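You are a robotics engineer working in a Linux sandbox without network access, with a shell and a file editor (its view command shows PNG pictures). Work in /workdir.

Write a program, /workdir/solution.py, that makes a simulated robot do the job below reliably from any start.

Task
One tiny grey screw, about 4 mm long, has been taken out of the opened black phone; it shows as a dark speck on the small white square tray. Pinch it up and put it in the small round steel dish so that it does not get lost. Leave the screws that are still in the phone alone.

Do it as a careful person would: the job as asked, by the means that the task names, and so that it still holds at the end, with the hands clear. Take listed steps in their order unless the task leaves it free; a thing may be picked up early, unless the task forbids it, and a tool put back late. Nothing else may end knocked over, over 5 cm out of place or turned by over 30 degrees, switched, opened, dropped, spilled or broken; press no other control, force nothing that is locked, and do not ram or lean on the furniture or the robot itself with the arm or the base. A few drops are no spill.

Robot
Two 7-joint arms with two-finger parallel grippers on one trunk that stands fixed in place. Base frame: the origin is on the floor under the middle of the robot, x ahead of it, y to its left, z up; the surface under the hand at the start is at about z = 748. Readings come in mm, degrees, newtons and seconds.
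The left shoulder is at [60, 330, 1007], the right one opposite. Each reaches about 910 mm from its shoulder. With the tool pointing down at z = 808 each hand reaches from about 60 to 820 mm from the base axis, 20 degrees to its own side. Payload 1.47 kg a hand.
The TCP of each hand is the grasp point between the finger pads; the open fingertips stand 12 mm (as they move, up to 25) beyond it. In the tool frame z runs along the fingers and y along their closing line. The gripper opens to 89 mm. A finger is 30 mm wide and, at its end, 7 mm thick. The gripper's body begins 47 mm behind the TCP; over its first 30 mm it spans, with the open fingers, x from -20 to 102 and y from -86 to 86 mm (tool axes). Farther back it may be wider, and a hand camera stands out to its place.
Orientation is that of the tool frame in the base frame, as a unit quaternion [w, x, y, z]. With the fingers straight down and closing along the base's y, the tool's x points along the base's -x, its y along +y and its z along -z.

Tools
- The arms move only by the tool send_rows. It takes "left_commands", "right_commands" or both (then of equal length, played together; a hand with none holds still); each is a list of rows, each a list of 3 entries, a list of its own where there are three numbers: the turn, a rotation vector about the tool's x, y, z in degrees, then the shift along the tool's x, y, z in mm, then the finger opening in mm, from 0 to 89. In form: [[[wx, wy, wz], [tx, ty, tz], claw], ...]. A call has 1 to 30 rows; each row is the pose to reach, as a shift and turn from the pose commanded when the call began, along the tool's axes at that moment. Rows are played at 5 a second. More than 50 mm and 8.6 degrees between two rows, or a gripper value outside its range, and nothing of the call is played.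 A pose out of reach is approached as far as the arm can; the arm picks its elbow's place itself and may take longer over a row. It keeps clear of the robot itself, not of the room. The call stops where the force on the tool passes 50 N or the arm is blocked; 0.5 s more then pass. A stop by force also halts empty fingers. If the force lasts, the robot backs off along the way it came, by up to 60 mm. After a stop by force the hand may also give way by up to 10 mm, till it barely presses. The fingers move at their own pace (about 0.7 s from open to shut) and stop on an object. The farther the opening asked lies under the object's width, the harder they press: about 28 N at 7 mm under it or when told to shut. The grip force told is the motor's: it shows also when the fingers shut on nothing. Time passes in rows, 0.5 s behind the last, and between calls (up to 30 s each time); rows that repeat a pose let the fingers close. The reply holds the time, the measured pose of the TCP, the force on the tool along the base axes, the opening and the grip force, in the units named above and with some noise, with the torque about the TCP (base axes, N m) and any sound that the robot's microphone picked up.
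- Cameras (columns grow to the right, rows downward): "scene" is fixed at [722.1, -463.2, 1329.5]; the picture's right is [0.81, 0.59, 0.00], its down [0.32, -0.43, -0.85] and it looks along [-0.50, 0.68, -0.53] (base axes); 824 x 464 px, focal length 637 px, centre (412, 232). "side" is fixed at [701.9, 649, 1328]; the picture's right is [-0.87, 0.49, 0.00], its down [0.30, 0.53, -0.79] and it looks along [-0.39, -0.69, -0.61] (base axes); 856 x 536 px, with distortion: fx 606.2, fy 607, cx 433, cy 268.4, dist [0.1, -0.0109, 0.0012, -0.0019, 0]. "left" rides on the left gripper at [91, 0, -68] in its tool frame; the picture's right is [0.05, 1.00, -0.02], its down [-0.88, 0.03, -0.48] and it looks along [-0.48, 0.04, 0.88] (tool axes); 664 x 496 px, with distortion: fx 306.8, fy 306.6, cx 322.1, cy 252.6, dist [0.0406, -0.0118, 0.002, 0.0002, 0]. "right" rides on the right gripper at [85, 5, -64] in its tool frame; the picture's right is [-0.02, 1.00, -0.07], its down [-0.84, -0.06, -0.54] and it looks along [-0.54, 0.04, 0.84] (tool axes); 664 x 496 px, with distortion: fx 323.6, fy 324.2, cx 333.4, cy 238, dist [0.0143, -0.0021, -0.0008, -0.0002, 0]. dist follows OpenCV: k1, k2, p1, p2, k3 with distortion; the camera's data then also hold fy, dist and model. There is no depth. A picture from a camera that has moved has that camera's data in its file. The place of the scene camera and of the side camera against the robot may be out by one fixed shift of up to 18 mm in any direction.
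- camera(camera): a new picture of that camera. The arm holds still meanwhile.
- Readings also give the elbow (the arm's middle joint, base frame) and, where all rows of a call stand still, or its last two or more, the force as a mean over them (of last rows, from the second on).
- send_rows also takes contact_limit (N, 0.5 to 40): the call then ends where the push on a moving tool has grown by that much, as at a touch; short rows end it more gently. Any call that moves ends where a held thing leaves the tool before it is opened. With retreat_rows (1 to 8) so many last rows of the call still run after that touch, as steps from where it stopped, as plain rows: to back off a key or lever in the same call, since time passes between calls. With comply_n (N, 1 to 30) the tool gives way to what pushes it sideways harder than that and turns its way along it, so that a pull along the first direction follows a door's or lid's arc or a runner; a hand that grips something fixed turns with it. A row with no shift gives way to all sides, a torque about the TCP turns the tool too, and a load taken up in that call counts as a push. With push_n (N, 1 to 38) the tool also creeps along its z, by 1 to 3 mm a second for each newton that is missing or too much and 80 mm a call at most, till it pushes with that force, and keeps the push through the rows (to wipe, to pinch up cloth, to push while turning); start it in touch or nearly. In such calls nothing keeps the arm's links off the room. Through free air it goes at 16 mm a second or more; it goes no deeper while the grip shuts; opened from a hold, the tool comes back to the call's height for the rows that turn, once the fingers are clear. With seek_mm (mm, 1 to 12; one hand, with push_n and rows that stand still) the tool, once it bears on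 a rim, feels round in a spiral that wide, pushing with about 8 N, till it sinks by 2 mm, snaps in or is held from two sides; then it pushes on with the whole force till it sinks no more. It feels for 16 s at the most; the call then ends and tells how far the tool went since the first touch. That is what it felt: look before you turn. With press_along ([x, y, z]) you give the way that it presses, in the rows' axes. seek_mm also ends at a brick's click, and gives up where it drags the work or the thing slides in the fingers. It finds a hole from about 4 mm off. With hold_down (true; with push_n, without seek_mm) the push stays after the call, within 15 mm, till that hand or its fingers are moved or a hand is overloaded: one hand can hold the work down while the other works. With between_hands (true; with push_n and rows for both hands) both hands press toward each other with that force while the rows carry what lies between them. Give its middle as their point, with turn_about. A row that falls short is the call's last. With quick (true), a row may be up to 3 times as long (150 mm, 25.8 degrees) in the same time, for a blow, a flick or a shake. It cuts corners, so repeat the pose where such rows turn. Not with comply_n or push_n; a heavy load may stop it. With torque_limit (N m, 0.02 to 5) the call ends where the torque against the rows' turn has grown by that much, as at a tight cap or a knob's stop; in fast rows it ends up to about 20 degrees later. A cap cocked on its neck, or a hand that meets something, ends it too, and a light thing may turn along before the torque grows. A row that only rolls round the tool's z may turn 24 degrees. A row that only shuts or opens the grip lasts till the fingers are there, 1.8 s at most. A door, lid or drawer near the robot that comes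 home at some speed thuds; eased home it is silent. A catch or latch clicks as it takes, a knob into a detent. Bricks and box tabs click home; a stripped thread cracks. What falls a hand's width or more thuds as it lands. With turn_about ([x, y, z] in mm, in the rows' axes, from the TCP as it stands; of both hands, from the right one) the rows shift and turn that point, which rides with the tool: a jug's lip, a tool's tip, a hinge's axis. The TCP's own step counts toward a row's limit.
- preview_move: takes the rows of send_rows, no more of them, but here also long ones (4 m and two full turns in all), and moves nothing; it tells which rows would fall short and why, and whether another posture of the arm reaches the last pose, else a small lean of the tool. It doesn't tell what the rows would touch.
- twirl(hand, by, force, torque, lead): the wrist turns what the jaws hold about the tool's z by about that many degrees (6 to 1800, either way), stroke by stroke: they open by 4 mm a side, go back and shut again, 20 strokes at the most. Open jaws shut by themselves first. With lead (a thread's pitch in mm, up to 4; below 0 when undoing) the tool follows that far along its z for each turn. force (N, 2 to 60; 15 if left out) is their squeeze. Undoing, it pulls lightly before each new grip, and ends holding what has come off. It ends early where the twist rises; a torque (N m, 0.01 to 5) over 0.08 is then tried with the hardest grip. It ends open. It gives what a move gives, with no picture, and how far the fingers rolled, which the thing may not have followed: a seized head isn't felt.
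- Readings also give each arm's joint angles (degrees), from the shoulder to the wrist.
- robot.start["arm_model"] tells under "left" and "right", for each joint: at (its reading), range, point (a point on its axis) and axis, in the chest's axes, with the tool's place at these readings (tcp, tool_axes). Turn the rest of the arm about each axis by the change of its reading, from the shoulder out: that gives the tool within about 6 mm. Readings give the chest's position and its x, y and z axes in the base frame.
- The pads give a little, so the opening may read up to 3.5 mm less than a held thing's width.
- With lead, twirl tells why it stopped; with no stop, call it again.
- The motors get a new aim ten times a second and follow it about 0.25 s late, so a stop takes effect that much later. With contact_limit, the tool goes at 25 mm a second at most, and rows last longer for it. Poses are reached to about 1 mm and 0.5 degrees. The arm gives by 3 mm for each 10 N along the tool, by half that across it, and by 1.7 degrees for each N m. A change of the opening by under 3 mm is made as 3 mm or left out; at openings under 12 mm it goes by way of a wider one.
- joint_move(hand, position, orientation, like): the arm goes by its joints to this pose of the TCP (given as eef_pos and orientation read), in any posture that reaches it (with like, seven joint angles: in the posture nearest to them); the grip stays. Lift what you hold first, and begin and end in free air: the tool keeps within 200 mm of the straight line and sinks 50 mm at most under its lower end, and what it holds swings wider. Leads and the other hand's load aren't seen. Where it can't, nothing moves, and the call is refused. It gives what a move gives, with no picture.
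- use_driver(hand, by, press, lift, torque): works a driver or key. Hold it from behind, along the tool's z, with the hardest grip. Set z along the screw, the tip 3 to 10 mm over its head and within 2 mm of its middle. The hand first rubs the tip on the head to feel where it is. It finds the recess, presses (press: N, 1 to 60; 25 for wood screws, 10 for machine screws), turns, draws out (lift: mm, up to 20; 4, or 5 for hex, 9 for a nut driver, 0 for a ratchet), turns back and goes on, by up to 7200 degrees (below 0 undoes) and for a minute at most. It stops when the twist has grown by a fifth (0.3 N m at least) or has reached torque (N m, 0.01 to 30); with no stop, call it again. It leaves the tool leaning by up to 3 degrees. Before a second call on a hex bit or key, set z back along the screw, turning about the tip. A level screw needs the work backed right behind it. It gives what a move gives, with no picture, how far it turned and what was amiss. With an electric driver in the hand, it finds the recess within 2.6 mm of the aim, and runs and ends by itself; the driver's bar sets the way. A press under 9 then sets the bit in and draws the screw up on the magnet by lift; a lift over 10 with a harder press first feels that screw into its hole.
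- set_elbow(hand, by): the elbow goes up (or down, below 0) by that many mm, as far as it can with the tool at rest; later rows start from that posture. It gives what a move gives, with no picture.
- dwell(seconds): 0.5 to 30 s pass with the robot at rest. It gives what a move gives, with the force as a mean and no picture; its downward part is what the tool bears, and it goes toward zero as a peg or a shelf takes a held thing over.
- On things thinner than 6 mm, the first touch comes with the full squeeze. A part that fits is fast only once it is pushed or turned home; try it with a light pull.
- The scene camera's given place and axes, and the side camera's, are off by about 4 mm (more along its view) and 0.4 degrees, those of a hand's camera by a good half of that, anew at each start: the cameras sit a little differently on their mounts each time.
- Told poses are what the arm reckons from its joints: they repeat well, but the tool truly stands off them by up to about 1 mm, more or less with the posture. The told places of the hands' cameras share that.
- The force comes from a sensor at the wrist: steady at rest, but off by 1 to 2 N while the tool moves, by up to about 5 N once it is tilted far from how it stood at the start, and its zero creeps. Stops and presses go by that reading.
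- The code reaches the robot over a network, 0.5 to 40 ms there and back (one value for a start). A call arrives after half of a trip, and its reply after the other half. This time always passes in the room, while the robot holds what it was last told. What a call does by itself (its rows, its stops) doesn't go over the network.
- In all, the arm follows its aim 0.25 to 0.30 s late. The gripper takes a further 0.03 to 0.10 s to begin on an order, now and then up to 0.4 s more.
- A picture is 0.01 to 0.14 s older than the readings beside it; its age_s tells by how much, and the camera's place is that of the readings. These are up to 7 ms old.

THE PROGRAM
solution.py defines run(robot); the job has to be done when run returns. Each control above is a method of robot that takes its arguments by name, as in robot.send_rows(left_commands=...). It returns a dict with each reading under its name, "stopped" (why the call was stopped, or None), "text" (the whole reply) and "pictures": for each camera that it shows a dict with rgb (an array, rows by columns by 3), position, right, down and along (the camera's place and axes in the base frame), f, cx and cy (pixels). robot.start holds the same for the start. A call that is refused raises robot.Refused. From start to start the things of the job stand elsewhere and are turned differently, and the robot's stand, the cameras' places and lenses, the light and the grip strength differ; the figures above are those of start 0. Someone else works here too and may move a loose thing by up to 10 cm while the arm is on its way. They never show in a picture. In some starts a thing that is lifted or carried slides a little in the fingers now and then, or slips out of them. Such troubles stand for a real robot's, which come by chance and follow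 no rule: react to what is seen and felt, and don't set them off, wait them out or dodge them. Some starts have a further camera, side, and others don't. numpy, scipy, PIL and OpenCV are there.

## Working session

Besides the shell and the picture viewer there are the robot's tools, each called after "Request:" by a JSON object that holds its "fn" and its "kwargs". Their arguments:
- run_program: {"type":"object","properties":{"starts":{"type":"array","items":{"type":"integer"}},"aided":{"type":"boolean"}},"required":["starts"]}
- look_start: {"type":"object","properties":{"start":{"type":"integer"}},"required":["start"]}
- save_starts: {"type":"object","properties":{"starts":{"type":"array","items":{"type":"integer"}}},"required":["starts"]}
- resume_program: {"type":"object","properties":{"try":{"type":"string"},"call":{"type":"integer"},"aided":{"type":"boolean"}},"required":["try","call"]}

Start 0 reads:
time_s: 0.0
left_eef_pos: [372.7, 274.5, 1073.8]
left_orientation: [0.0, 0.0, 1.0, 0.0]
left_contact_force: [0.0, 0.0, 0.0]
left_ft_torque: [0.0, 0.0, 0.0]
left_gripper_width: 88.8
left_grasp_force: 0.1
left_joint angles: [47.3, -36.3, -26.4, 127.6, -15.3, 85.9, -153.4]
left_elbow: [-15.0, 445.1, 1270.9]
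right_eef_pos: [455.5, -82.3, 1042.6]
right_orientation: [0.0, 0.0, 1.0, 0.0]
right_contact_force: [0.0, 0.0, 0.0]
right_ft_torque: [0.0, 0.0, 0.0]
right_gripper_width: 88.8
right_grasp_force: 0.1
right_joint angles: [26.0, -2.5, 5.9, 107.3, 0.3, 75.2, -148.2]
right_elbow: [93.0, -307.9, 1302.1]
chest position: [-0.1, 0.1, 1006.9]
chest axes: [[1.0, 0.0003, 0.0], [-0.0003, 1.0, 0.0], [0.0, 0.0, 1.0]]
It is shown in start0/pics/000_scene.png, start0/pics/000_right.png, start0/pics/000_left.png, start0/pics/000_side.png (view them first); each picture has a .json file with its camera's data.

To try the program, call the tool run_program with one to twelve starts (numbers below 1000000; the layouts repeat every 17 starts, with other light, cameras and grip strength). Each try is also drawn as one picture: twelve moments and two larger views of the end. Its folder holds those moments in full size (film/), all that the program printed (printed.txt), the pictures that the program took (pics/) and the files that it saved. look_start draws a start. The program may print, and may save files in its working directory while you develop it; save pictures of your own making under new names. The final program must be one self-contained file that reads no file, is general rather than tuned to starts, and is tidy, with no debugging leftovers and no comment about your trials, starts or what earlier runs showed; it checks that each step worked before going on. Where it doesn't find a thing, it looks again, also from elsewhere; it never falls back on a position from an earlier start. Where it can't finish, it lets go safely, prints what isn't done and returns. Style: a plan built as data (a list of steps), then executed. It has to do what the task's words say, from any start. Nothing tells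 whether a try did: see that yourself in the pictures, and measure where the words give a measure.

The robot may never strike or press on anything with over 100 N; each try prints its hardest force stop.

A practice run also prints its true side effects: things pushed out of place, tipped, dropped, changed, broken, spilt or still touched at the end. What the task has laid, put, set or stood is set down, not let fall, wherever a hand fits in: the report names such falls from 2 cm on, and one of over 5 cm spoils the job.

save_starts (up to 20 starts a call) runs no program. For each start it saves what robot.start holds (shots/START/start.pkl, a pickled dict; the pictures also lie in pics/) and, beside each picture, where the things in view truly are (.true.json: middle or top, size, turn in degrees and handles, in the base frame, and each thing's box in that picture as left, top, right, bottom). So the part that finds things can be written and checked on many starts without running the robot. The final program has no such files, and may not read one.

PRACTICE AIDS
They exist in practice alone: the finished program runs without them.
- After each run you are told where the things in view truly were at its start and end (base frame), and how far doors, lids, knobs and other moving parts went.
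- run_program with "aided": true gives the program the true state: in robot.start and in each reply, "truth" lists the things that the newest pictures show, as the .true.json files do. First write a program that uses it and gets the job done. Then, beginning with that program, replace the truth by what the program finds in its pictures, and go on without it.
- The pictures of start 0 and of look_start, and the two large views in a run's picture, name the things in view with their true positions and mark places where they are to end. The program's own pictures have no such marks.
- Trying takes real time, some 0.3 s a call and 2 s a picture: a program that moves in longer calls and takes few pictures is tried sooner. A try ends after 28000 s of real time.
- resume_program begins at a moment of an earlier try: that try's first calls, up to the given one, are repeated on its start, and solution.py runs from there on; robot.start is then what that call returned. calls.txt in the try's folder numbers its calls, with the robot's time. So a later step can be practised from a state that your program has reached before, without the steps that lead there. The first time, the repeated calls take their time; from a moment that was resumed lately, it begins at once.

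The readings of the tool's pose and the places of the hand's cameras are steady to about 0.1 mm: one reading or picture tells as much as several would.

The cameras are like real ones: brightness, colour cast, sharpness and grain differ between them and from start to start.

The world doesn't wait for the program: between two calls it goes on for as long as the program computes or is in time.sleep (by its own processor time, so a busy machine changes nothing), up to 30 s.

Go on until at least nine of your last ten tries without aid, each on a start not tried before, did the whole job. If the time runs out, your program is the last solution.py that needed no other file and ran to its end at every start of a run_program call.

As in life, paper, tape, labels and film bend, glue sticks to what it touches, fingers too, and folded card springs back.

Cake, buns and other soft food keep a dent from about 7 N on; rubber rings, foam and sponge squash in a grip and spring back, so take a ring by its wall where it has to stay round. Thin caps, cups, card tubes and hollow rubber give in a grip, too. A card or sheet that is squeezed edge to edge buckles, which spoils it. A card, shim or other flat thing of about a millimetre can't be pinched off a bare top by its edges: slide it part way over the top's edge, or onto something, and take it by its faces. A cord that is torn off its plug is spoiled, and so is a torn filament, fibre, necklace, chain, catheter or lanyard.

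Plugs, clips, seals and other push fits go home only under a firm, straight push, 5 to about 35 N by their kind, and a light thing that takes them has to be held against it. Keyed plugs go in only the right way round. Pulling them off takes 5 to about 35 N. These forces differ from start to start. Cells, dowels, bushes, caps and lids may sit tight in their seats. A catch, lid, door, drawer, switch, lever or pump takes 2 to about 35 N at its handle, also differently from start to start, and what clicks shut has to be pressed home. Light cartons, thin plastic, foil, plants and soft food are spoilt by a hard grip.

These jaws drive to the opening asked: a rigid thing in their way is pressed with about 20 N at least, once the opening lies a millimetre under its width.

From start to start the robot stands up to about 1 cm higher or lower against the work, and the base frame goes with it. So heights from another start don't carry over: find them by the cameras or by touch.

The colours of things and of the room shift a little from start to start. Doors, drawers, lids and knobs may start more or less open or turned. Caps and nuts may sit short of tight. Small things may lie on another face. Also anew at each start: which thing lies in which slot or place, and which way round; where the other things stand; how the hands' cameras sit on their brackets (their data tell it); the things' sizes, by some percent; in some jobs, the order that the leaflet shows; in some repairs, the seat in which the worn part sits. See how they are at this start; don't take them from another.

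```bash
cd /workdir; ls -laR . | head -50; cat start0/pics/*.json
```

```text
.:
total 16
drwxr-xr-x  4 agent agent 4096 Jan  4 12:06 .
drwxr-xr-x 22 root  root  4096 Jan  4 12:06 ..
drwxr-xr-x  2 agent agent 4096 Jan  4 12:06 pics
drwxr-xr-x  3 agent agent 4096 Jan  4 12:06 start0

./pics:
total 8
drwxr-xr-x 2 agent agent 4096 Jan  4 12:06 .
drwxr-xr-x 4 agent agent 4096 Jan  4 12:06 ..

./start0:
total 12
drwxr-xr-x 3 agent agent 4096 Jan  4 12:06 .
drwxr-xr-x 4 agent agent 4096 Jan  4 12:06 ..
drwxr-xr-x 2 agent agent 4096 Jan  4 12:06 pics

./start0/pics:
total 1984
drwxr-xr-x 2 agent agent   4096 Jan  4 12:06 .
drwxr-xr-x 3 agent agent   4096 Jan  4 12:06 ..
-rw-r--r-- 1 agent agent    272 Jan  1  1970 000_left.json
-rw-r--r-- 1 agent agent 414605 Jan  1  1970 000_left.png
-rw-r--r-- 1 agent agent    276 Jan  1  1970 000_right.json
-rw-r--r-- 1 agent agent 442135 Jan  1  1970 000_right.png
-rw-r--r-- 1 agent agent    196 Jan  1  1970 000_scene.json
-rw-r--r-- 1 agent agent 570654 Jan  1  1970 000_scene.png
-rw-r--r-- 1 agent agent    265 Jan  1  1970 000_side.json
-rw-r--r-- 1 agent agent 572160 Jan  1  1970 000_side.png
{"position": [281.8, 274.4, 1143.5], "right": [-0.0443, 0.9987, 0.0246], "down": [0.8765, 0.027, 0.4808], "along": [0.4795, 0.0429, -0.8765], "f": 306.8, "cx": 322.1, "cy": 252.6, "fy": 306.6, "dist": [0.0406, -0.0118, 0.002, 0.0002, 0], "model": "radial", "age_s": 0.114}{"position": [370.8, -77.0, 1106.4], "right": [0.0253, 0.9975, 0.0656], "down": [0.8426, -0.0566, 0.5355], "along": [0.5379, 0.0417, -0.8419], "f": 323.6, "cx": 333.4, "cy": 238.0, "fy": 324.2, "dist": [0.0143, -0.0021, -0.0008, -0.0002, 0], "model": "radial", "age_s": 0.112}{"position": [722.1, -463.2, 1329.5], "right": [0.8055, 0.5926, 0.0], "down": [0.3161, -0.4297, -0.8458], "along":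 [-0.5012, 0.6813, -0.5334], "f": 637.4, "cx": 412.0, "cy": 232.0, "age_s": 0.108}{"position": [701.9, 649.0, 1328.0], "right": [-0.8706, 0.492, 0.0], "down": [0.3, 0.531, -0.7925], "along": [-0.3899, -0.69, -0.6099], "f": 606.2, "cx": 433.0, "cy": 268.4, "fy": 607.0, "dist": [0.1, -0.0109, 0.0012, -0.0019, 0], "model": "radial", "age_s": 0.101}
```

View /workdir/start0/pics/000_scene.png

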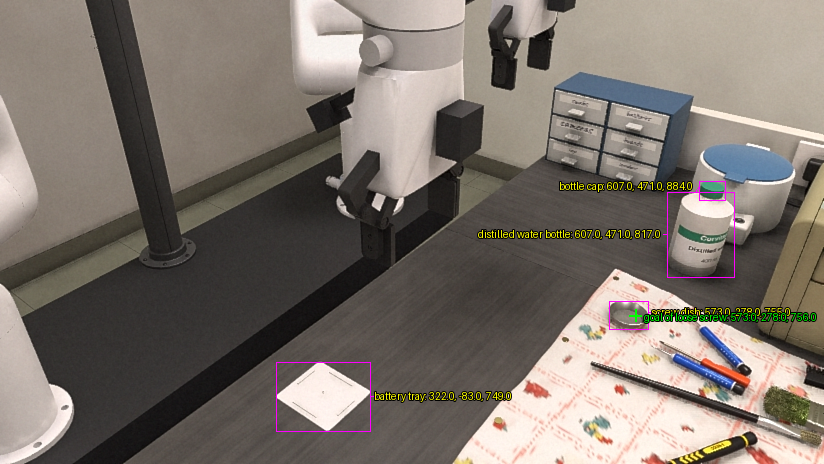

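View /workdir/start0/pics/000_right.png

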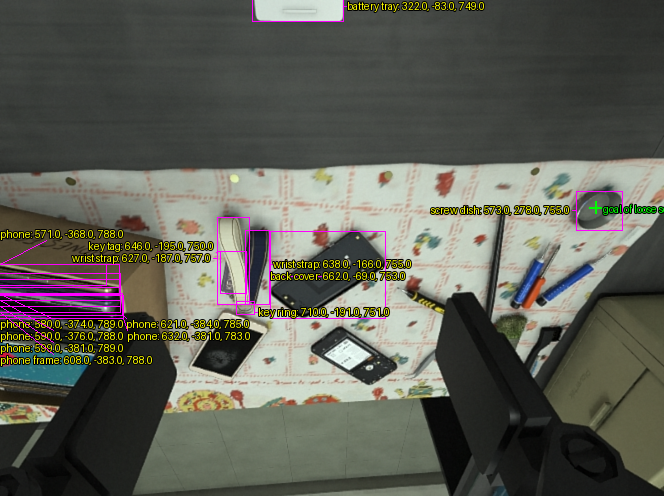

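View /workdir/start0/pics/000_left.png

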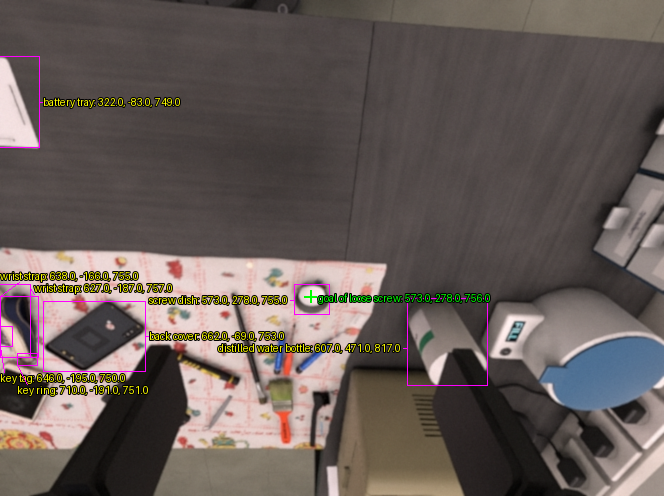

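View /workdir/start0/pics/000_side.png

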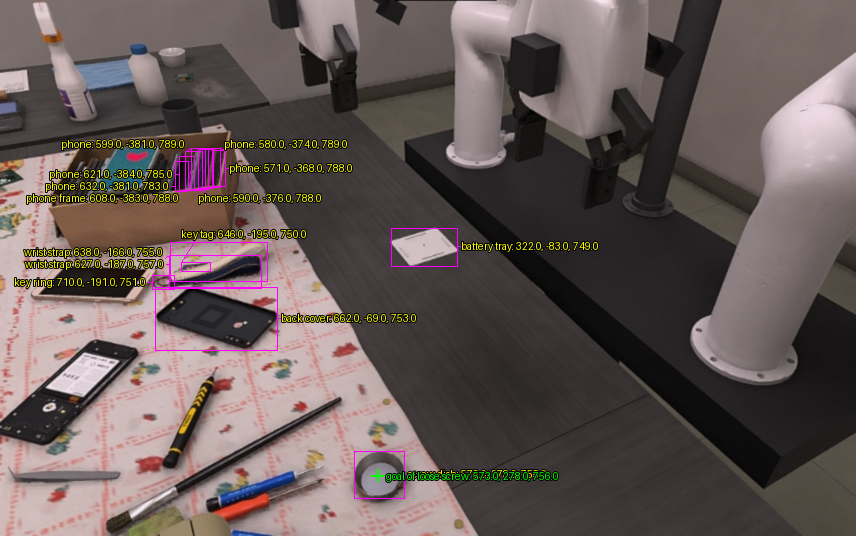

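Request:
{"fn": "save_starts", "kwargs": {"starts": [0,1,2,3,4,5,6,7,8,9,10,11,12,13,14,15,16,17,18,19]}}

```text
shots/0: start.pkl, pics/000_scene.true.json, pics/000_right.true.json, pics/000_left.true.json, pics/000_side.true.json
shots/1: start.pkl, pics/000_scene.true.json, pics/000_right.true.json, pics/000_left.true.json, pics/000_side.true.json
shots/2: start.pkl, pics/000_scene.true.json, pics/000_right.true.json, pics/000_left.true.json, pics/000_side.true.json
shots/3: start.pkl, pics/000_scene.true.json, pics/000_right.true.json, pics/000_left.true.json, pics/000_side.true.json
shots/4: start.pkl, pics/000_scene.true.json, pics/000_right.true.json, pics/000_left.true.json, pics/000_side.true.json
shots/5: start.pkl, pics/000_scene.true.json, pics/000_right.true.json, pics/000_left.true.json, pics/000_side.true.json
shots/6: start.pkl, pics/000_scene.true.json, pics/000_right.true.json, pics/000_left.true.json, pics/000_side.true.json
shots/7: start.pkl, pics/000_scene.true.json, pics/000_right.true.json, pics/000_left.true.json, pics/000_side.true.json
shots/8: start.pkl, pics/000_scene.true.json, pics/000_right.true.json, pics/000_left.true.json, pics/000_side.true.json
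shots/9: start.pkl, pics/000_scene.true.json, pics/000_right.true.json, pics/000_left.true.json, pics/000_side.true.json
shots/10: start.pkl, pics/000_scene.true.json, pics/000_right.true.json, pics/000_left.true.json, pics/000_side.true.json
shots/11: start.pkl, pics/000_scene.true.json, pics/000_right.true.json, pics/000_left.true.json, pics/000_side.true.json
shots/12: start.pkl, pics/000_scene.true.json, pics/000_right.true.json, pics/000_left.true.json, pics/000_side.true.json
shots/13: start.pkl, pics/000_scene.true.json, pics/000_right.true.json, pics/000_left.true.json, pics/000_side.true.json
shots/14: start.pkl, pics/000_scene.true.json, pics/000_right.true.json, pics/000_left.true.json, pics/000_side.true.json
shots/15: start.pkl, pics/000_scene.true.json, pics/000_right.true.json, pics/000_left.true.json, pics/000_side.true.json
shots/16: start.pkl, pics/000_scene.true.json, pics/000_right.true.json, pics/000_left.true.json, pics/000_side.true.json
shots/17: start.pkl, pics/000_scene.true.json, pics/000_right.true.json, pics/000_left.true.json, pics/000_side.true.json
shots/18: start.pkl, pics/000_scene.true.json, pics/000_right.true.json, pics/000_left.true.json, pics/000_side.true.json
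shots/19: start.pkl, pics/000_scene.true.json, pics/000_right.true.json, pics/000_left.true.json, pics/000_side.true.json
```

```bash
cd /workdir; ls shots/0 shots/0/pics; cat shots/0/pics/000_scene.true.json; python -c "
import pickle
s=pickle.load(open('shots/0/start.pkl','rb'))
for k,v in s.items():
    if k=='pictures':
        for c,p in v.items(): print(c,{a:(b if a!='rgb' else b.shape) for a,b in p.items()})
    else: print(k,v)
"; nproc; python -V; python -c "import cv2,scipy,numpy;print(cv2.__version__,scipy.__version__,numpy.__version__)"
```

```text
shots/0:
pics
start.pkl

shots/0/pics:
000_left.json
000_left.png
000_left.true.json
000_right.json
000_right.png
000_right.true.json
000_scene.json
000_scene.png
000_scene.true.json
000_side.json
000_side.png
000_side.true.json
{"time_s": 0.0, "things": [{"name": "screw dish", "centre": [573.0, 278.0, 755.0], "size": [54.0, 53.0, 13.0], "yaw": 82.0, "tilt": 0, "foot_top_z": [749.0, 762.0], "box": [609, 301, 648, 329]}, {"name": "battery tray", "centre": [322.0, -83.0, 749.0], "size": [78.0, 89.0, 3.0], "yaw": 89.0, "tilt": 0, "foot_top_z": [747.0, 750.0], "box": [276, 362, 370, 431]}, {"name": "wrist strap", "centre": [627.0, -187.0, 757.0], "corners": [[557.0, -194.0, 762.0], [699.0, -201.0, 756.0], [700.0, -181.0, 756.0], [558.0, -174.0, 763.0]], "top_z": 774.0, "own_corners": [[699.0, -201.0, 756.0], [700.0, -181.0, 756.0], [700.0, -181.0, 754.0], [699.0, -201.0, 754.0]], "lies_open": 0.54}, {"name": "wrist strap", "centre": [638.0, -166.0, 755.0], "corners": [[574.0, -160.0, 762.0], [700.0, -194.0, 750.0], [706.0, -174.0, 751.0], [578.0, -138.0, 763.0]], "top_z": 776.0, "own_corners": [[700.0, -194.0, 751.0], [706.0, -174.0, 751.0], [706.0, -174.0, 750.0], [700.0, -194.0, 750.0]], "lies_open": 0.61}, {"name":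 "back cover", "centre": [662.0, -69.0, 753.0], "size": [76.0, 157.0, 8.0], "yaw": -142.0, "tilt": 180, "foot_top_z": [749.0, 757.0]}, {"name": "bottle cap", "centre": [607.0, 471.0, 884.0], "size": [34.0, 34.0, 13.0], "yaw": 141.0, "tilt": 0, "foot_top_z": [877.0, 890.0], "box": [699, 181, 725, 200]}, {"name": "key tag", "centre": [646.0, -195.0, 750.0], "moves": "turns", "axis": [0.47, -0.88, 0.0], "pivot": [681.0, -212.0, 750.0], "now": -0.3, "shut_open": [-85.0, 85.0]}, {"name": "phone", "centre": [571.0, -368.0, 788.0], "size": [73.0, 150.0, 10.0], "yaw": 141.0, "tilt": 90, "foot_top_z": [751.0, 824.0]}, {"name": "key ring", "centre": [710.0, -191.0, 751.0], "size": [26.0, 32.0, 5.0], "yaw": 85.0, "tilt": 0, "foot_top_z": [748.0, 753.0]}, {"name": "phone", "centre": [580.0, -374.0, 789.0], "size": [75.0, 157.0, 10.0], "yaw": 141.0, "tilt": 90, "foot_top_z": [751.0, 826.0]}, {"name": "distilled water bottle", "centre": [607.0, 471.0, 817.0], "size": [74.0, 74.0, 140.0], "yaw": 141.0, "tilt": 0, "foot_top_z": [747.0, 887.0], "box": [667, 192, 734, 277]}, {"name": "phone", "centre": [590.0, -376.0, 788.0], "size": [74.0, 155.0, 9.0], "yaw": 141.0, "tilt": 90, "foot_top_z": [751.0, 825.0]}, {"name": "phone", "centre": [599.0, -381.0, 789.0], "size": [75.0, 158.0, 10.0], "yaw": 141.0, "tilt": 90, "foot_top_z": [751.0, 826.0]}, {"name": "phone frame", "centre": [608.0, -383.0, 788.0], "size": [73.0, 149.0, 10.0], "yaw": 141.0, "tilt": 90, "foot_top_z": [751.0, 825.0]}, {"name": "phone", "centre": [621.0, -384.0, 785.0], "size": [67.0, 146.0, 12.0], "yaw": 141.0, "tilt": 90, "foot_top_z": [751.0, 818.0]}, {"name": "phone", "centre": [632.0, -381.0, 783.0], "size": [64.0, 135.0, 7.0], "yaw": 141.0, "tilt": 90, "foot_top_z": [751.0, 815.0]}]}stopped None
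text time_s: 0.0
left_eef_pos: [372.7, 274.5, 1073.8]
left_orientation: [0.0, 0.0, 1.0, 0.0]
left_contact_force: [0.0, 0.0, 0.0]
left_ft_torque: [0.0, 0.0, 0.0]
left_gripper_width: 88.8
left_grasp_force: 0.1
left_joint angles: [47.3, -36.3, -26.4, 127.6, -15.3, 85.9, -153.4]
left_elbow: [-15.0, 445.1, 1270.9]
right_eef_pos: [455.5, -82.3, 1042.6]
right_orientation: [0.0, 0.0, 1.0, 0.0]
right_contact_force: [0.0, 0.0, 0.0]
right_ft_torque: [0.0, 0.0, 0.0]
right_gripper_width: 88.8
right_grasp_force: 0.1
right_joint angles: [26.0, -2.5, 5.9, 107.3, 0.3, 75.2, -148.2]
right_elbow: [93.0, -307.9, 1302.1]
chest position: [-0.1, 0.1, 1006.9]
chest axes: [[1.0, 0.0003, 0.0], [-0.0003, 1.0, 0.0], [0.0, 0.0, 1.0]]
time_s 0.0
left_eef_pos [372.7, 274.5, 1073.8]
left_orientation [0.0, 0.0, 1.0, 0.0]
left_contact_force [0.0, 0.0, 0.0]
left_ft_torque [0.0, 0.0, 0.0]
left_gripper_width 88.8
left_grasp_force 0.1
left_joint angles [47.3, -36.3, -26.4, 127.6, -15.3, 85.9, -153.4]
left_elbow [-15.0, 445.1, 1270.9]
right_eef_pos [455.5, -82.3, 1042.6]
right_orientation [0.0, 0.0, 1.0, 0.0]
right_contact_force [0.0, 0.0, 0.0]
right_ft_torque [0.0, 0.0, 0.0]
right_gripper_width 88.8
right_grasp_force 0.1
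right_joint angles [26.0, -2.5, 5.9, 107.3, 0.3, 75.2, -148.2]
right_elbow [93.0, -307.9, 1302.1]
chest position [-0.1, 0.1, 1006.9]
chest axes [[1.0, 0.0003, 0.0], [-0.0003, 1.0, 0.0], [0.0, 0.0, 1.0]]
scene {'position': array([ 722.1, -463.2, 1329.5]), 'right': array([0.8055, 0.5926, 0.    ]), 'down': array([ 0.3161, -0.4297, -0.8458]), 'along': array([-0.5012,  0.6813, -0.5334]), 'f': 637.4, 'cx': 412.0, 'cy': 232.0, 'age_s': 0.108, 'rgb': (464, 824, 3)}
right {'position': array([ 370.8,  -77. , 1106.4]), 'right': array([0.0253, 0.9975, 0.0656]), 'down': array([ 0.8426, -0.0566,  0.5355]), 'along': array([ 0.5379,  0.0417, -0.8419]), 'f': 323.6, 'cx': 333.4, 'cy': 238.0, 'fy': 324.2, 'dist': array([ 0.0143, -0.0021, -0.0008, -0.0002,  0.    ]), 'model': 'radial', 'age_s': 0.112, 'rgb': (496, 664, 3)}
left {'position': array([ 281.8,  274.4, 1143.5]), 'right': array([-0.0443,  0.9987,  0.0246]), 'down': array([0.8765, 0.027 , 0.4808]), 'along': array([ 0.4795,  0.0429, -0.8765]), 'f': 306.8, 'cx': 322.1, 'cy': 252.6, 'fy': 306.6, 'dist': array([ 0.0406, -0.0118,  0.002 ,  0.0002,  0.    ]), 'model': 'radial', 'age_s': 0.114, 'rgb': (496, 664, 3)}
side {'position': array([ 701.9,  649. , 1328. ]), 'right': array([-0.8706,  0.492 ,  0.    ]), 'down': array([ 0.3   ,  0.531 , -0.7925]), 'along': array([-0.3899, -0.69  , -0.6099]), 'f': 606.2, 'cx': 433.0, 'cy': 268.4, 'fy': 607.0, 'dist': array([ 0.1   , -0.0109,  0.0012, -0.0019,  0.    ]), 'model': 'radial', 'age_s': 0.101, 'rgb': (536, 856, 3)}
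arm_model {'left': {'at': [47.25, -36.25, -26.43, 127.62, -15.27, 85.86, -153.44], 'range': [[-175.0, 175.0], [-116.0, 118.0], [-175.0, 175.0], [-3.0, 181.0], [-175.0, 175.0], [-95.0, 178.0], [-175.0, 175.0]], 'point': [[60.0, 330.0, 0.0], [60.0, 330.0, 0.0], [-57.6, 457.2, 236.3], [-14.7, 445.3, 264.1], [304.9, 308.4, 313.7], [304.9, 308.4, 313.7], [372.8, 274.4, 216.6]], 'axis': [[0.0, 0.0, -1.0], [0.7343, 0.6788, 0.0], [0.4014, -0.4342, -0.8064], [0.4139, 0.8714, -0.2632], [-0.8922, 0.4458, 0.0728], [0.447, 0.8946, -0.0005], [0.0008, 0.0002, 1.0]], 'slides': [False, False, False, False, False, False, False], 'tcp': [372.7, 274.4, 66.8], 'tool_axes': [[-1.0, -0.0003, 0.0008], [-0.0003, 1.0, -0.0002], [-0.0008, -0.0002, -1.0]]}, 'right': {'at': [25.99, -2.53, 5.91, 107.31, 0.25, 75.19, -148.16], 'range': [[-175.0, 175.0], [-116.0, 118.0], [-175.0, 175.0], [-3.0, 181.0], [-175.0, 175.0], [-95.0, 178.0], [-175.0, 175.0]], 'point': [[60.0, -330.0, 0.0], [60.0, -330.0, 0.0], [48.4, -335.7, 292.7], [92.9, -307.9, 295.0], [390.9, -122.6, 282.5], [390.9, -122.6, 282.5], [455.5, -82.5, 185.5]], 'axis': [[0.0, 0.0, 1.0], [-0.4383, 0.8988, 0.0], [-0.0397, -0.0194, 0.999], [-0.5284, 0.849, -0.0045], [0.8215, 0.5099, -0.2553], [-0.5274, 0.8496, -0.0003], [0.0005, -0.0001, -1.0]], 'slides': [False, False, False, False, False, False, False], 'tcp': [455.6, -82.5, 35.7], 'tool_axes': [[-1.0, 0.0001, -0.0005], [0.0001, 1.0, -0.0001], [0.0005, -0.0001, -1.0]]}}
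2
Python 3.13.15
4.12.0 1.16.1 2.3.5
```

```bash
cd /workdir; cat > /tmp/a.py <<'E'
import pickle,json,glob
for i in range(20):
    s=pickle.load(open(f'shots/{i}/start.pkl','rb'))
    print(i,s['left_eef_pos'],s['right_eef_pos'],{c:(p['position'],p['rgb'].shape[:2],p['f']) for c,p in s['pictures'].items() if c in('scene','side')})
    seen={}
    for f in sorted(glob.glob(f'shots/{i}/pics/*.true.json')):
        t=json.load(open(f))
        if i==0 and 'scene' in f: print(type(t))
        it=t if isinstance(t,list) else t.get('things',t)
        for o in it:
            n=o['name'] if isinstance(o,dict) else o
            if 'screw' in n or 'tray' in n:
                seen.setdefault(n,[o if isinstance(o,dict) else it[o],[]])[1].append(f.split('_')[-1].split('.')[0])
    for n,v in seen.items(): print('    ',n,v)
E
python /tmp/a.py
```

```text
0 [372.7, 274.5, 1073.8] [455.5, -82.3, 1042.6] {'scene': (array([ 722.1, -463.2, 1329.5]), (464, 824), 637.4), 'side': (array([ 701.9,  649. , 1328. ]), (536, 856), 606.2)}
<class 'dict'>
     screw dish [{'name': 'screw dish', 'centre': [573.0, 278.0, 755.0], 'size': [54.0, 53.0, 13.0], 'yaw': 82.0, 'tilt': 0, 'foot_top_z': [749.0, 762.0], 'box': [294, 284, 329, 314]}, ['left', 'right', 'scene', 'side']]
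     battery tray [{'name': 'battery tray', 'centre': [322.0, -83.0, 749.0], 'size': [78.0, 89.0, 3.0], 'yaw': 89.0, 'tilt': 0, 'foot_top_z': [747.0, 750.0], 'box': [-21, 56, 39, 147]}, ['left', 'right', 'scene', 'side']]
1 [432.3, 165.9, 1040.5] [415.0, -205.2, 1015.5] {'scene': (array([ 823.7,  239.8, 1483.8]), (464, 824), 623.2), 'side': (array([1162.7, -221. , 1687.9]), (536, 856), 716.9)}
     screw dish [{'name': 'screw dish', 'centre': [619.0, -47.0, 765.0], 'size': [54.0, 53.0, 13.0], 'yaw': -149.0, 'tilt': 0, 'foot_top_z': [758.0, 772.0], 'box': [154, 282, 196, 319]}, ['left', 'right', 'scene', 'side']]
     battery tray [{'name': 'battery tray', 'centre': [359.0, -59.0, 759.0], 'size': [78.0, 89.0, 3.0], 'yaw': 96.0, 'tilt': 0, 'foot_top_z': [757.0, 760.0], 'box': [71, 10, 177, 121]}, ['left', 'right', 'scene', 'side']]
2 [392.2, 245.8, 1055.2] [448.5, -116.1, 1050.9] {'scene': (array([ 822.5,  235.4, 1426.2]), (464, 824), 637.4), 'side': (array([  39.8,  419.5, 1427.7]), (536, 856), 716.9)}
     screw dish [{'name': 'screw dish', 'centre': [534.0, 31.0, 763.0], 'size': [54.0, 53.0, 13.0], 'yaw': 71.0, 'tilt': 0, 'foot_top_z': [756.0, 770.0], 'box': [162, 254, 199, 283]}, ['left', 'right', 'scene', 'side']]
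     battery tray [{'name': 'battery tray', 'centre': [417.0, 117.0, 756.0], 'size': [78.0, 89.0, 3.0], 'yaw': 88.0, 'tilt': 0, 'foot_top_z': [755.0, 758.0], 'box': [194, 161, 258, 226]}, ['left', 'right', 'scene', 'side']]
3 [438.4, 148.3, 1021.8] [444.4, -233.6, 1026.5] {'scene': (array([1017.4,  169.7, 1508.7]), (464, 824), 479.2), 'side': (array([1288.3, -355. , 1708. ]), (536, 856), 716.9)}
     screw dish [{'name': 'screw dish', 'centre': [787.0, 92.0, 765.0], 'size': [54.0, 53.0, 13.0], 'yaw': -55.0, 'tilt': 0, 'foot_top_z': [758.0, 771.0], 'box': [285, 369, 317, 395]}, ['left', 'right', 'scene', 'side']]
     battery tray [{'name': 'battery tray', 'centre': [465.0, -121.0, 758.0], 'size': [78.0, 89.0, 3.0], 'yaw': 97.0, 'tilt': 0, 'foot_top_z': [757.0, 760.0], 'box': [60, 154, 157, 232]}, ['left', 'right', 'scene', 'side']]
     blue cross screwdriver [{'name': 'blue cross screwdriver', 'centre': [752.0, 291.0, 764.0], 'size': [108.0, 12.0, 12.0], 'yaw': -134.0, 'tilt': 0, 'foot_top_z': [758.0, 770.0], 'box': [400, 352, 444, 388]}, ['left', 'right', 'scene', 'side']]
     orange screwdriver [{'name': 'orange screwdriver', 'centre': [769.0, 235.0, 764.0], 'size': [116.0, 13.0, 12.0], 'yaw': -165.0, 'tilt': 0, 'foot_top_z': [758.0, 770.0], 'box': [380, 351, 396, 399]}, ['left', 'right', 'scene', 'side']]
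4 [458.6, 188.2, 1048.6] [435.2, -156.4, 1052.9] {'scene': (array([1036.7,  245.4, 1259.7]), (464, 824), 595.3), 'side': (array([ 815.1, -366.1, 1402.3]), (536, 856), 746.1)}
     screw dish [{'name': 'screw dish', 'centre': [637.0, 114.0, 750.0], 'size': [54.0, 53.0, 13.0], 'yaw': -35.0, 'tilt': 0, 'foot_top_z': [744.0, 757.0], 'box': [243, 273, 281, 305]}, ['left', 'right', 'scene', 'side']]
     battery tray [{'name': 'battery tray', 'centre': [467.0, -37.0, 744.0], 'size': [78.0, 89.0, 3.0], 'yaw': 96.0, 'tilt': 0, 'foot_top_z': [743.0, 746.0], 'box': [90, 123, 175, 200]}, ['left', 'right', 'scene', 'side']]
     orange screwdriver [{'name': 'orange screwdriver', 'centre': [692.0, 268.0, 750.0], 'size': [116.0, 13.0, 12.0], 'yaw': -165.0, 'tilt': 0, 'foot_top_z': [744.0, 755.0], 'box': [357, 291, 373, 350]}, ['left', 'right', 'scene', 'side']]
     blue star screwdriver [{'name': 'blue star screwdriver', 'centre': [705.0, 299.0, 750.0], 'size': [108.0, 12.0, 12.0], 'yaw': -174.0, 'tilt': 0, 'foot_top_z': [744.0, 756.0], 'box': [378, 300, 388, 355]}, ['left', 'right', 'scene', 'side']]
     blue cross screwdriver [{'name': 'blue cross screwdriver', 'centre': [698.0, 351.0, 750.0], 'size': [108.0, 12.0, 12.0], 'yaw': -180.0, 'tilt': 0, 'foot_top_z': [744.0, 756.0], 'box': [406, 298, 424, 353]}, ['left', 'right', 'scene', 'side']]
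     black screwdriver [{'name': 'black screwdriver', 'centre': [774.0, 92.0, 751.0], 'size': [129.0, 14.0, 14.0], 'yaw': -68.0, 'tilt': 0, 'foot_top_z': [744.0, 758.0], 'box': [219, 342, 290, 364]}, ['left', 'right', 'scene', 'side']]
5 [417.1, 200.8, 1077.0] [419.2, -196.7, 1039.2] {'scene': (array([ 973.5,  107.4, 1438.7]), (464, 824), 509.2), 'side': (array([1412.7,  190. , 2051.4]), (536, 856), 746.1)}
     screw dish [{'name': 'screw dish', 'centre': [677.0, 70.0, 765.0], 'size': [54.0, 53.0, 13.0], 'yaw': -90.0, 'tilt': 0, 'foot_top_z': [758.0, 772.0], 'box': [261, 287, 291, 311]}, ['left', 'right', 'scene', 'side']]
     battery tray [{'name': 'battery tray', 'centre': [375.0, -69.0, 758.0], 'size': [78.0, 89.0, 3.0], 'yaw': 84.0, 'tilt': 0, 'foot_top_z': [757.0, 760.0], 'box': [72, 84, 162, 161]}, ['left', 'right', 'scene', 'side']]
6 [444.0, 130.7, 1036.4] [542.4, -267.8, 981.2] {'scene': (array([  92.7, -391.7, 1501.7]), (464, 824), 529.1), 'side': (array([ 900.7,   98.6, 1500.6]), (536, 856), 564.0)}
     screw dish [{'name': 'screw dish', 'centre': [653.0, 105.0, 760.0], 'size': [54.0, 53.0, 13.0], 'yaw': 83.0, 'tilt': 0, 'foot_top_z': [754.0, 767.0], 'box': [311, 294, 352, 328]}, ['left', 'right', 'scene', 'side']]
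     battery tray [{'name': 'battery tray', 'centre': [458.0, -254.0, 754.0], 'size': [78.0, 89.0, 3.0], 'yaw': 92.0, 'tilt': 0, 'foot_top_z': [753.0, 756.0], 'box': [-27, 104, 60, 189]}, ['left', 'right', 'scene', 'side']]
7 [434.7, 158.5, 1061.8] [468.8, -182.5, 1045.6] {'scene': (array([ 876.6, -270.8, 1507. ]), (464, 824), 537.8), 'side': (array([1164.1,  710.6, 1429.9]), (536, 856), 731.4)}
     screw dish [{'name': 'screw dish', 'centre': [751.0, -18.0, 758.0], 'size': [54.0, 53.0, 13.0], 'yaw': 142.0, 'tilt': 0, 'foot_top_z': [751.0, 765.0], 'box': [255, 308, 281, 330]}, ['left', 'right', 'scene', 'side']]
     battery tray [{'name': 'battery tray', 'centre': [587.0, -14.0, 752.0], 'size': [78.0, 89.0, 3.0], 'yaw': 93.0, 'tilt': 0, 'foot_top_z': [750.0, 753.0], 'box': [214, 221, 278, 271]}, ['left', 'right', 'scene', 'side']]
8 [399.8, 353.8, 1044.1] [386.0, -64.8, 1068.4] {'scene': (array([ 1.0634e+03, -1.3000e+00,  1.7274e+03]), (464, 824), 637.4), 'side': (array([ 647.2,  525.2, 1464.6]), (536, 856), 724.1)}
     screw dish [{'name': 'screw dish', 'centre': [559.0, 94.0, 764.0], 'size': [54.0, 53.0, 13.0], 'yaw': 112.0, 'tilt': 0, 'foot_top_z': [757.0, 771.0], 'box': [149, 248, 187, 279]}, ['left', 'right', 'scene', 'side']]
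     battery tray [{'name': 'battery tray', 'centre': [422.0, 196.0, 757.0], 'size': [78.0, 89.0, 3.0], 'yaw': 96.0, 'tilt': 0, 'foot_top_z': [756.0, 759.0], 'box': [174, 127, 258, 205]}, ['left', 'right', 'scene', 'side']]
     blue cross screwdriver [{'name': 'blue cross screwdriver', 'centre': [631.0, 432.0, 763.0], 'size': [108.0, 12.0, 12.0], 'yaw': 167.0, 'tilt': 0, 'foot_top_z': [757.0, 769.0], 'box': [382, 277, 407, 330]}, ['left', 'right', 'scene', 'side']]
     blue star screwdriver [{'name': 'blue star screwdriver', 'centre': [675.0, 389.0, 763.0], 'size': [108.0, 12.0, 12.0], 'yaw': -174.0, 'tilt': 0, 'foot_top_z': [757.0, 769.0], 'box': [362, 299, 373, 347]}, ['left', 'right', 'scene', 'side']]
     orange screwdriver [{'name': 'orange screwdriver', 'centre': [667.0, 375.0, 763.0], 'size': [116.0, 13.0, 12.0], 'yaw': -179.0, 'tilt': 0, 'foot_top_z': [757.0, 769.0], 'box': [355, 292, 363, 345]}, ['left', 'right', 'scene', 'side']]
9 [428.1, 173.9, 1026.1] [417.0, -200.6, 1078.7] {'scene': (array([ 889.3, -122.8, 1532.1]), (464, 824), 530.0), 'side': (array([1229.6,  510.3, 1501.3]), (536, 856), 709.8)}
     screw dish [{'name': 'screw dish', 'centre': [670.0, 107.0, 756.0], 'size': [54.0, 53.0, 13.0], 'yaw': 42.0, 'tilt': 0, 'foot_top_z': [749.0, 763.0], 'box': [282, 312, 320, 343]}, ['left', 'right', 'scene', 'side']]
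     battery tray [{'name': 'battery tray', 'centre': [343.0, -71.0, 750.0], 'size': [78.0, 89.0, 3.0], 'yaw': 93.0, 'tilt': 0, 'foot_top_z': [748.0, 751.0], 'box': [87, 12, 182, 111]}, ['left', 'right', 'scene', 'side']]
     blue star screwdriver [{'name': 'blue star screwdriver', 'centre': [658.0, 323.0, 755.0], 'size': [108.0, 12.0, 12.0], 'yaw': -170.0, 'tilt': 0, 'foot_top_z': [749.0, 762.0], 'box': [449, 307, 462, 369]}, ['left', 'right', 'scene', 'side']]
     orange screwdriver [{'name': 'orange screwdriver', 'centre': [693.0, 286.0, 755.0], 'size': [116.0, 13.0, 12.0], 'yaw': 178.0, 'tilt': 0, 'foot_top_z': [749.0, 761.0], 'box': [412, 322, 435, 382]}, ['left', 'right', 'scene', 'side']]
10 [411.9, 362.8, 1065.3] [462.0, -25.9, 1075.3] {'scene': (array([ 961.1,  267.2, 1343.7]), (464, 824), 598.3), 'side': (array([ 279.1,  750.8, 1345.6]), (536, 856), 724.1)}
     screw dish [{'name': 'screw dish', 'centre': [578.0, 141.0, 762.0], 'size': [54.0, 53.0, 13.0], 'yaw': 24.0, 'tilt': 0, 'foot_top_z': [756.0, 769.0], 'box': [171, 247, 209, 276]}, ['left', 'right', 'scene', 'side']]
     orange screwdriver [{'name': 'orange screwdriver', 'centre': [576.0, 281.0, 761.0], 'size': [116.0, 13.0, 12.0], 'yaw': 179.0, 'tilt': 0, 'foot_top_z': [756.0, 767.0], 'box': [274, 217, 292, 282]}, ['left', 'right', 'scene', 'side']]
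     battery tray [{'name': 'battery tray', 'centre': [379.0, 152.0, 756.0], 'size': [78.0, 89.0, 3.0], 'yaw': 89.0, 'tilt': 0, 'foot_top_z': [754.0, 757.0], 'box': [87, 74, 187, 161]}, ['left', 'right', 'scene', 'side']]
     blue cross screwdriver [{'name': 'blue cross screwdriver', 'centre': [643.0, 318.0, 762.0], 'size': [108.0, 12.0, 12.0], 'yaw': 179.0, 'tilt': 0, 'foot_top_z': [756.0, 768.0], 'box': [307, 256, 320, 307]}, ['left', 'right', 'scene', 'side']]
     blue star screwdriver [{'name': 'blue star screwdriver', 'centre': [663.0, 346.0, 762.0], 'size': [108.0, 12.0, 12.0], 'yaw': -170.0, 'tilt': 0, 'foot_top_z': [756.0, 768.0], 'box': [321, 265, 343, 312]}, ['left', 'right', 'scene', 'side']]
11 [506.0, 185.9, 979.6] [443.0, -133.6, 1054.4] {'scene': (array([ 975.2,   88.5, 1330.2]), (464, 824), 595.0), 'side': (array([ 106.5,  548.5, 1332.3]), (536, 856), 738.7)}
     screw dish [{'name': 'screw dish', 'centre': [585.0, 14.0, 754.0], 'size': [54.0, 53.0, 13.0], 'yaw': -133.0, 'tilt': 0, 'foot_top_z': [748.0, 761.0], 'box': [168, 209, 215, 250]}, ['left', 'right', 'scene', 'side']]
     blue cross screwdriver [{'name': 'blue cross screwdriver', 'centre': [670.0, 233.0, 754.0], 'size': [108.0, 12.0, 12.0], 'yaw': -179.0, 'tilt': 0, 'foot_top_z': [748.0, 760.0], 'box': [361, 256, 374, 320]}, ['left', 'right', 'scene', 'side']]
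     orange screwdriver [{'name': 'orange screwdriver', 'centre': [665.0, 178.0, 753.0], 'size': [116.0, 13.0, 12.0], 'yaw': 162.0, 'tilt': 0, 'foot_top_z': [748.0, 759.0], 'box': [312, 251, 345, 316]}, ['left', 'right', 'scene', 'side']]
     blue star screwdriver [{'name': 'blue star screwdriver', 'centre': [679.0, 197.0, 754.0], 'size': [108.0, 12.0, 12.0], 'yaw': 178.0, 'tilt': 0, 'foot_top_z': [748.0, 760.0], 'box': [335, 261, 348, 323]}, ['left', 'right', 'scene', 'side']]
     battery tray [{'name': 'battery tray', 'centre': [399.0, 18.0, 748.0], 'size': [78.0, 89.0, 3.0], 'yaw': 88.0, 'tilt': 0, 'foot_top_z': [746.0, 749.0], 'box': [90, -2, 204, 95]}, ['left', 'right', 'scene', 'side']]
     black screwdriver [{'name': 'black screwdriver', 'centre': [751.0, 3.0, 755.0], 'size': [129.0, 14.0, 14.0], 'yaw': -120.0, 'tilt': 0, 'foot_top_z': [748.0, 762.0], 'box': [172, 307, 255, 343]}, ['left', 'right', 'scene', 'side']]
12 [404.1, 225.7, 1056.2] [455.4, -82.3, 1047.2] {'scene': (array([ 902. ,  301.9, 1281.6]), (464, 824), 637.4), 'side': (array([ 978.1, -534.8, 1496.6]), (536, 856), 709.8)}
     screw dish [{'name': 'screw dish', 'centre': [530.0, 37.0, 750.0], 'size': [54.0, 53.0, 13.0], 'yaw': -86.0, 'tilt': 0, 'foot_top_z': [743.0, 757.0], 'box': [171, 257, 216, 295]}, ['left', 'right', 'scene', 'side']]
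     battery tray [{'name': 'battery tray', 'centre': [407.0, 125.0, 743.0], 'size': [78.0, 89.0, 3.0], 'yaw': 89.0, 'tilt': 0, 'foot_top_z': [742.0, 745.0], 'box': [204, 125, 289, 210]}, ['left', 'right', 'scene', 'side']]
     blue cross screwdriver [{'name': 'blue cross screwdriver', 'centre': [612.0, 345.0, 749.0], 'size': [108.0, 12.0, 12.0], 'yaw': 168.0, 'tilt': 0, 'foot_top_z': [743.0, 755.0], 'box': [425, 276, 451, 344]}, ['left', 'right', 'scene', 'side']]
13 [560.0, 215.8, 975.6] [436.1, -152.8, 994.9] {'scene': (array([ 944. ,  -42.6, 1386.8]), (464, 824), 539.0), 'side': (array([ 915. ,  471.5, 1764.9]), (536, 856), 709.8)}
     screw dish [{'name': 'screw dish', 'centre': [600.0, 73.0, 751.0], 'size': [54.0, 53.0, 13.0], 'yaw': -125.0, 'tilt': 0, 'foot_top_z': [745.0, 758.0], 'box': [162, 146, 216, 197]}, ['left', 'right', 'scene', 'side']]
     blue cross screwdriver [{'name': 'blue cross screwdriver', 'centre': [631.0, 258.0, 751.0], 'size': [108.0, 12.0, 12.0], 'yaw': -174.0, 'tilt': 0, 'foot_top_z': [745.0, 757.0], 'box': [359, 166, 373, 258]}, ['left', 'right', 'scene', 'side']]
     blue star screwdriver [{'name': 'blue star screwdriver', 'centre': [622.0, 283.0, 751.0], 'size': [108.0, 12.0, 12.0], 'yaw': -170.0, 'tilt': 0, 'foot_top_z': [745.0, 757.0], 'box': [383, 161, 397, 254]}, ['left', 'right', 'scene', 'side']]
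     orange screwdriver [{'name': 'orange screwdriver', 'centre': [666.0, 214.0, 751.0], 'size': [116.0, 13.0, 12.0], 'yaw': -168.0, 'tilt': 0, 'foot_top_z': [745.0, 756.0], 'box': [314, 191, 334, 280]}, ['left', 'right', 'scene', 'side']]
     battery tray [{'name': 'battery tray', 'centre': [312.0, -100.0, 745.0], 'size': [78.0, 89.0, 3.0], 'yaw': 91.0, 'tilt': 0, 'foot_top_z': [744.0, 747.0]}, ['left', 'right', 'scene', 'side']]
     black screwdriver [{'name': 'black screwdriver', 'centre': [732.0, 45.0, 752.0], 'size': [129.0, 14.0, 14.0], 'yaw': -129.0, 'tilt': 0, 'foot_top_z': [745.0, 759.0], 'box': [138, 237, 231, 300]}, ['left', 'right', 'scene', 'side']]
14 [383.3, 259.1, 1084.6] [441.0, -140.5, 1037.3] {'scene': (array([ 850.7, -160.9, 1429.4]), (464, 824), 566.3), 'side': (array([1283.4,  353.6, 1439.1]), (536, 856), 731.4)}
     screw dish [{'name': 'screw dish', 'centre': [600.0, 82.0, 757.0], 'size': [54.0, 53.0, 13.0], 'yaw': -129.0, 'tilt': 0, 'foot_top_z': [750.0, 764.0], 'box': [236, 254, 269, 282]}, ['left', 'right', 'scene', 'side']]
     battery tray [{'name': 'battery tray', 'centre': [425.0, 57.0, 751.0], 'size': [78.0, 89.0, 3.0], 'yaw': 85.0, 'tilt': 0, 'foot_top_z': [749.0, 752.0], 'box': [170, 121, 243, 193]}, ['left', 'right', 'scene', 'side']]
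15 [402.8, 302.1, 1034.1] [442.2, -135.3, 1065.1] {'scene': (array([1367.3,  386.6, 1481.8]), (464, 824), 637.4), 'side': (array([1052.5, -195.2, 1299.8]), (536, 856), 649.5)}
     screw dish [{'name': 'screw dish', 'centre': [711.0, 107.0, 751.0], 'size': [54.0, 53.0, 13.0], 'yaw': -118.0, 'tilt': 0, 'foot_top_z': [745.0, 758.0], 'box': [235, 350, 246, 376]}, ['left', 'right', 'scene', 'side']]
     battery tray [{'name': 'battery tray', 'centre': [469.0, 70.0, 745.0], 'size': [78.0, 89.0, 3.0], 'yaw': 92.0, 'tilt': 0, 'foot_top_z': [743.0, 746.0], 'box': [149, 192, 219, 256]}, ['left', 'right', 'scene', 'side']]
     blue star screwdriver [{'name': 'blue star screwdriver', 'centre': [714.0, 313.0, 751.0], 'size': [108.0, 12.0, 12.0], 'yaw': 176.0, 'tilt': 0, 'foot_top_z': [745.0, 757.0], 'box': [346, 350, 358, 399]}, ['left', 'right', 'scene', 'side']]
16 [455.0, 83.0, 1002.6] [502.4, -284.9, 1024.9] {'scene': (array([ 268.6,  542.1, 1277.6]), (464, 824), 637.4), 'side': (array([ 105.2, -372.6, 1536.5]), (536, 856), 636.1)}
     screw dish [{'name': 'screw dish', 'centre': [684.0, 33.0, 754.0], 'size': [54.0, 53.0, 13.0], 'yaw': 106.0, 'tilt': 0, 'foot_top_z': [747.0, 760.0], 'box': [266, 335, 309, 370]}, ['left', 'right', 'scene', 'side']]
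     battery tray [{'name': 'battery tray', 'centre': [432.0, -170.0, 747.0], 'size': [78.0, 89.0, 3.0], 'yaw': 89.0, 'tilt': 0, 'foot_top_z': [746.0, 749.0], 'box': [4, 106, 115, 200]}, ['left', 'right', 'scene', 'side']]
17 [401.3, 230.8, 1059.2] [459.6, -56.7, 1043.2] {'scene': (array([ 760.5,  468.8, 1460.1]), (464, 824), 490.1), 'side': (array([ 929.7, -188.6, 1358.3]), (536, 856), 731.4)}
     screw dish [{'name': 'screw dish', 'centre': [573.0, 278.0, 755.0], 'size': [54.0, 53.0, 13.0], 'yaw': 82.0, 'tilt': 0, 'foot_top_z': [749.0, 762.0], 'box': [352, 240, 386, 269]}, ['left', 'right', 'scene', 'side']]
     battery tray [{'name': 'battery tray', 'centre': [322.0, -83.0, 749.0], 'size': [78.0, 89.0, 3.0], 'yaw': 89.0, 'tilt': 0, 'foot_top_z': [747.0, 750.0], 'box': [-1, 18, 86, 119]}, ['left', 'right', 'scene', 'side']]
     blue star screwdriver [{'name': 'blue star screwdriver', 'centre': [674.0, 229.0, 755.0], 'size': [108.0, 12.0, 12.0], 'yaw': 173.0, 'tilt': 0, 'foot_top_z': [749.0, 761.0], 'box': [333, 278, 344, 325]}, ['left', 'right', 'scene', 'side']]
     black screwdriver [{'name': 'black screwdriver', 'centre': [721.0, 85.0, 756.0], 'size': [129.0, 14.0, 14.0], 'yaw': -123.0, 'tilt': 0, 'foot_top_z': [749.0, 763.0], 'box': [245, 316, 296, 340]}, ['left', 'right', 'scene', 'side']]
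     blue cross screwdriver [{'name': 'blue cross screwdriver', 'centre': [684.0, 298.0, 755.0], 'size': [108.0, 12.0, 12.0], 'yaw': 142.0, 'tilt': 0, 'foot_top_z': [749.0, 761.0], 'box': [357, 284, 397, 323]}, ['left', 'right', 'scene', 'side']]
     orange screwdriver [{'name': 'orange screwdriver', 'centre': [683.0, 244.0, 754.0], 'size': [116.0, 13.0, 12.0], 'yaw': 173.0, 'tilt': 0, 'foot_top_z': [749.0, 760.0], 'box': [342, 279, 353, 328]}, ['left', 'right', 'scene', 'side']]
18 [449.6, 109.7, 1031.8] [458.8, -248.6, 1070.7] {'scene': (array([1032.3,   -5.1, 1298.4]), (464, 824), 573.6), 'side': (array([ 447. , -622.7, 1435.8]), (536, 856), 731.4)}
     screw dish [{'name': 'screw dish', 'centre': [619.0, -47.0, 765.0], 'size': [54.0, 53.0, 13.0], 'yaw': -149.0, 'tilt': 0, 'foot_top_z': [758.0, 772.0], 'box': [176, 254, 219, 288]}, ['left', 'right', 'scene', 'side']]
     battery tray [{'name': 'battery tray', 'centre': [359.0, -59.0, 759.0], 'size': [78.0, 89.0, 3.0], 'yaw': 96.0, 'tilt': 0, 'foot_top_z': [757.0, 760.0], 'box': [86, -5, 199, 80]}, ['left', 'right', 'scene', 'side']]
19 [534.9, 338.8, 1002.5] [454.0, -89.4, 1030.1] {'scene': (array([ 924.9,   26.3, 1369.9]), (464, 824), 618.5), 'side': (array([ 256.1,  679. , 1371.7]), (536, 856), 724.1)}
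     screw dish [{'name': 'screw dish', 'centre': [534.0, 31.0, 763.0], 'size': [54.0, 53.0, 13.0], 'yaw': 71.0, 'tilt': 0, 'foot_top_z': [756.0, 770.0], 'box': [0, 194, 6, 222]}, ['left', 'right', 'scene', 'side']]
     blue cross screwdriver [{'name': 'blue cross screwdriver', 'centre': [672.0, 309.0, 762.0], 'size': [108.0, 12.0, 12.0], 'yaw': 180.0, 'tilt': 0, 'foot_top_z': [756.0, 768.0], 'box': [297, 257, 314, 337]}, ['left', 'right', 'scene', 'side']]
     orange screwdriver [{'name': 'orange screwdriver', 'centre': [662.0, 243.0, 762.0], 'size': [116.0, 13.0, 12.0], 'yaw': 157.0, 'tilt': 0, 'foot_top_z': [756.0, 768.0], 'box': [228, 252, 258, 338]}, ['left', 'right', 'scene', 'side']]
     blue star screwdriver [{'name': 'blue star screwdriver', 'centre': [696.0, 258.0, 762.0], 'size': [108.0, 12.0, 12.0], 'yaw': 178.0, 'tilt': 0, 'foot_top_z': [756.0, 768.0], 'box': [255, 279, 274, 356]}, ['left', 'right', 'scene', 'side']]
     battery tray [{'name': 'battery tray', 'centre': [417.0, 117.0, 756.0], 'size': [78.0, 89.0, 3.0], 'yaw': 88.0, 'tilt': 0, 'foot_top_z': [755.0, 758.0], 'box': [-4, -14, 91, 109]}, ['left', 'right', 'scene', 'side']]
```

```bash
cd /workdir; mkdir -p dev; cat > dev/mont.py <<'E'
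import pickle,cv2,numpy as np,sys
def mont(ims,cols,path):
    h=max(i.shape[0] for i in ims);w=max(i.shape[1] for i in ims)
    rows=(len(ims)+cols-1)//cols
    M=np.zeros((rows*h,cols*w,3),np.uint8)
    for k,i in enumerate(ims):
        M[k//cols*h:k//cols*h+i.shape[0],k%cols*w:k%cols*w+i.shape[1]]=i
    cv2.imwrite(path,M[...,::-1])
if __name__=='__main__':
  for c in ('scene','left','right'):
    ims=[]
    for i in range(1,13):
        s=pickle.load(open(f'shots/{i}/start.pkl','rb'))
        im=cv2.resize(s['pictures'][c]['rgb'],None,fx=.75,fy=.75,interpolation=cv2.INTER_AREA)
        cv2.putText(im,str(i),(5,20),0,.7,(255,255,0),2)
        ims.append(im)
    mont(ims,3 if c=='scene' else 4,f'dev/m_{c}.png')
E
python dev/mont.py
```

```text
(no output)
```

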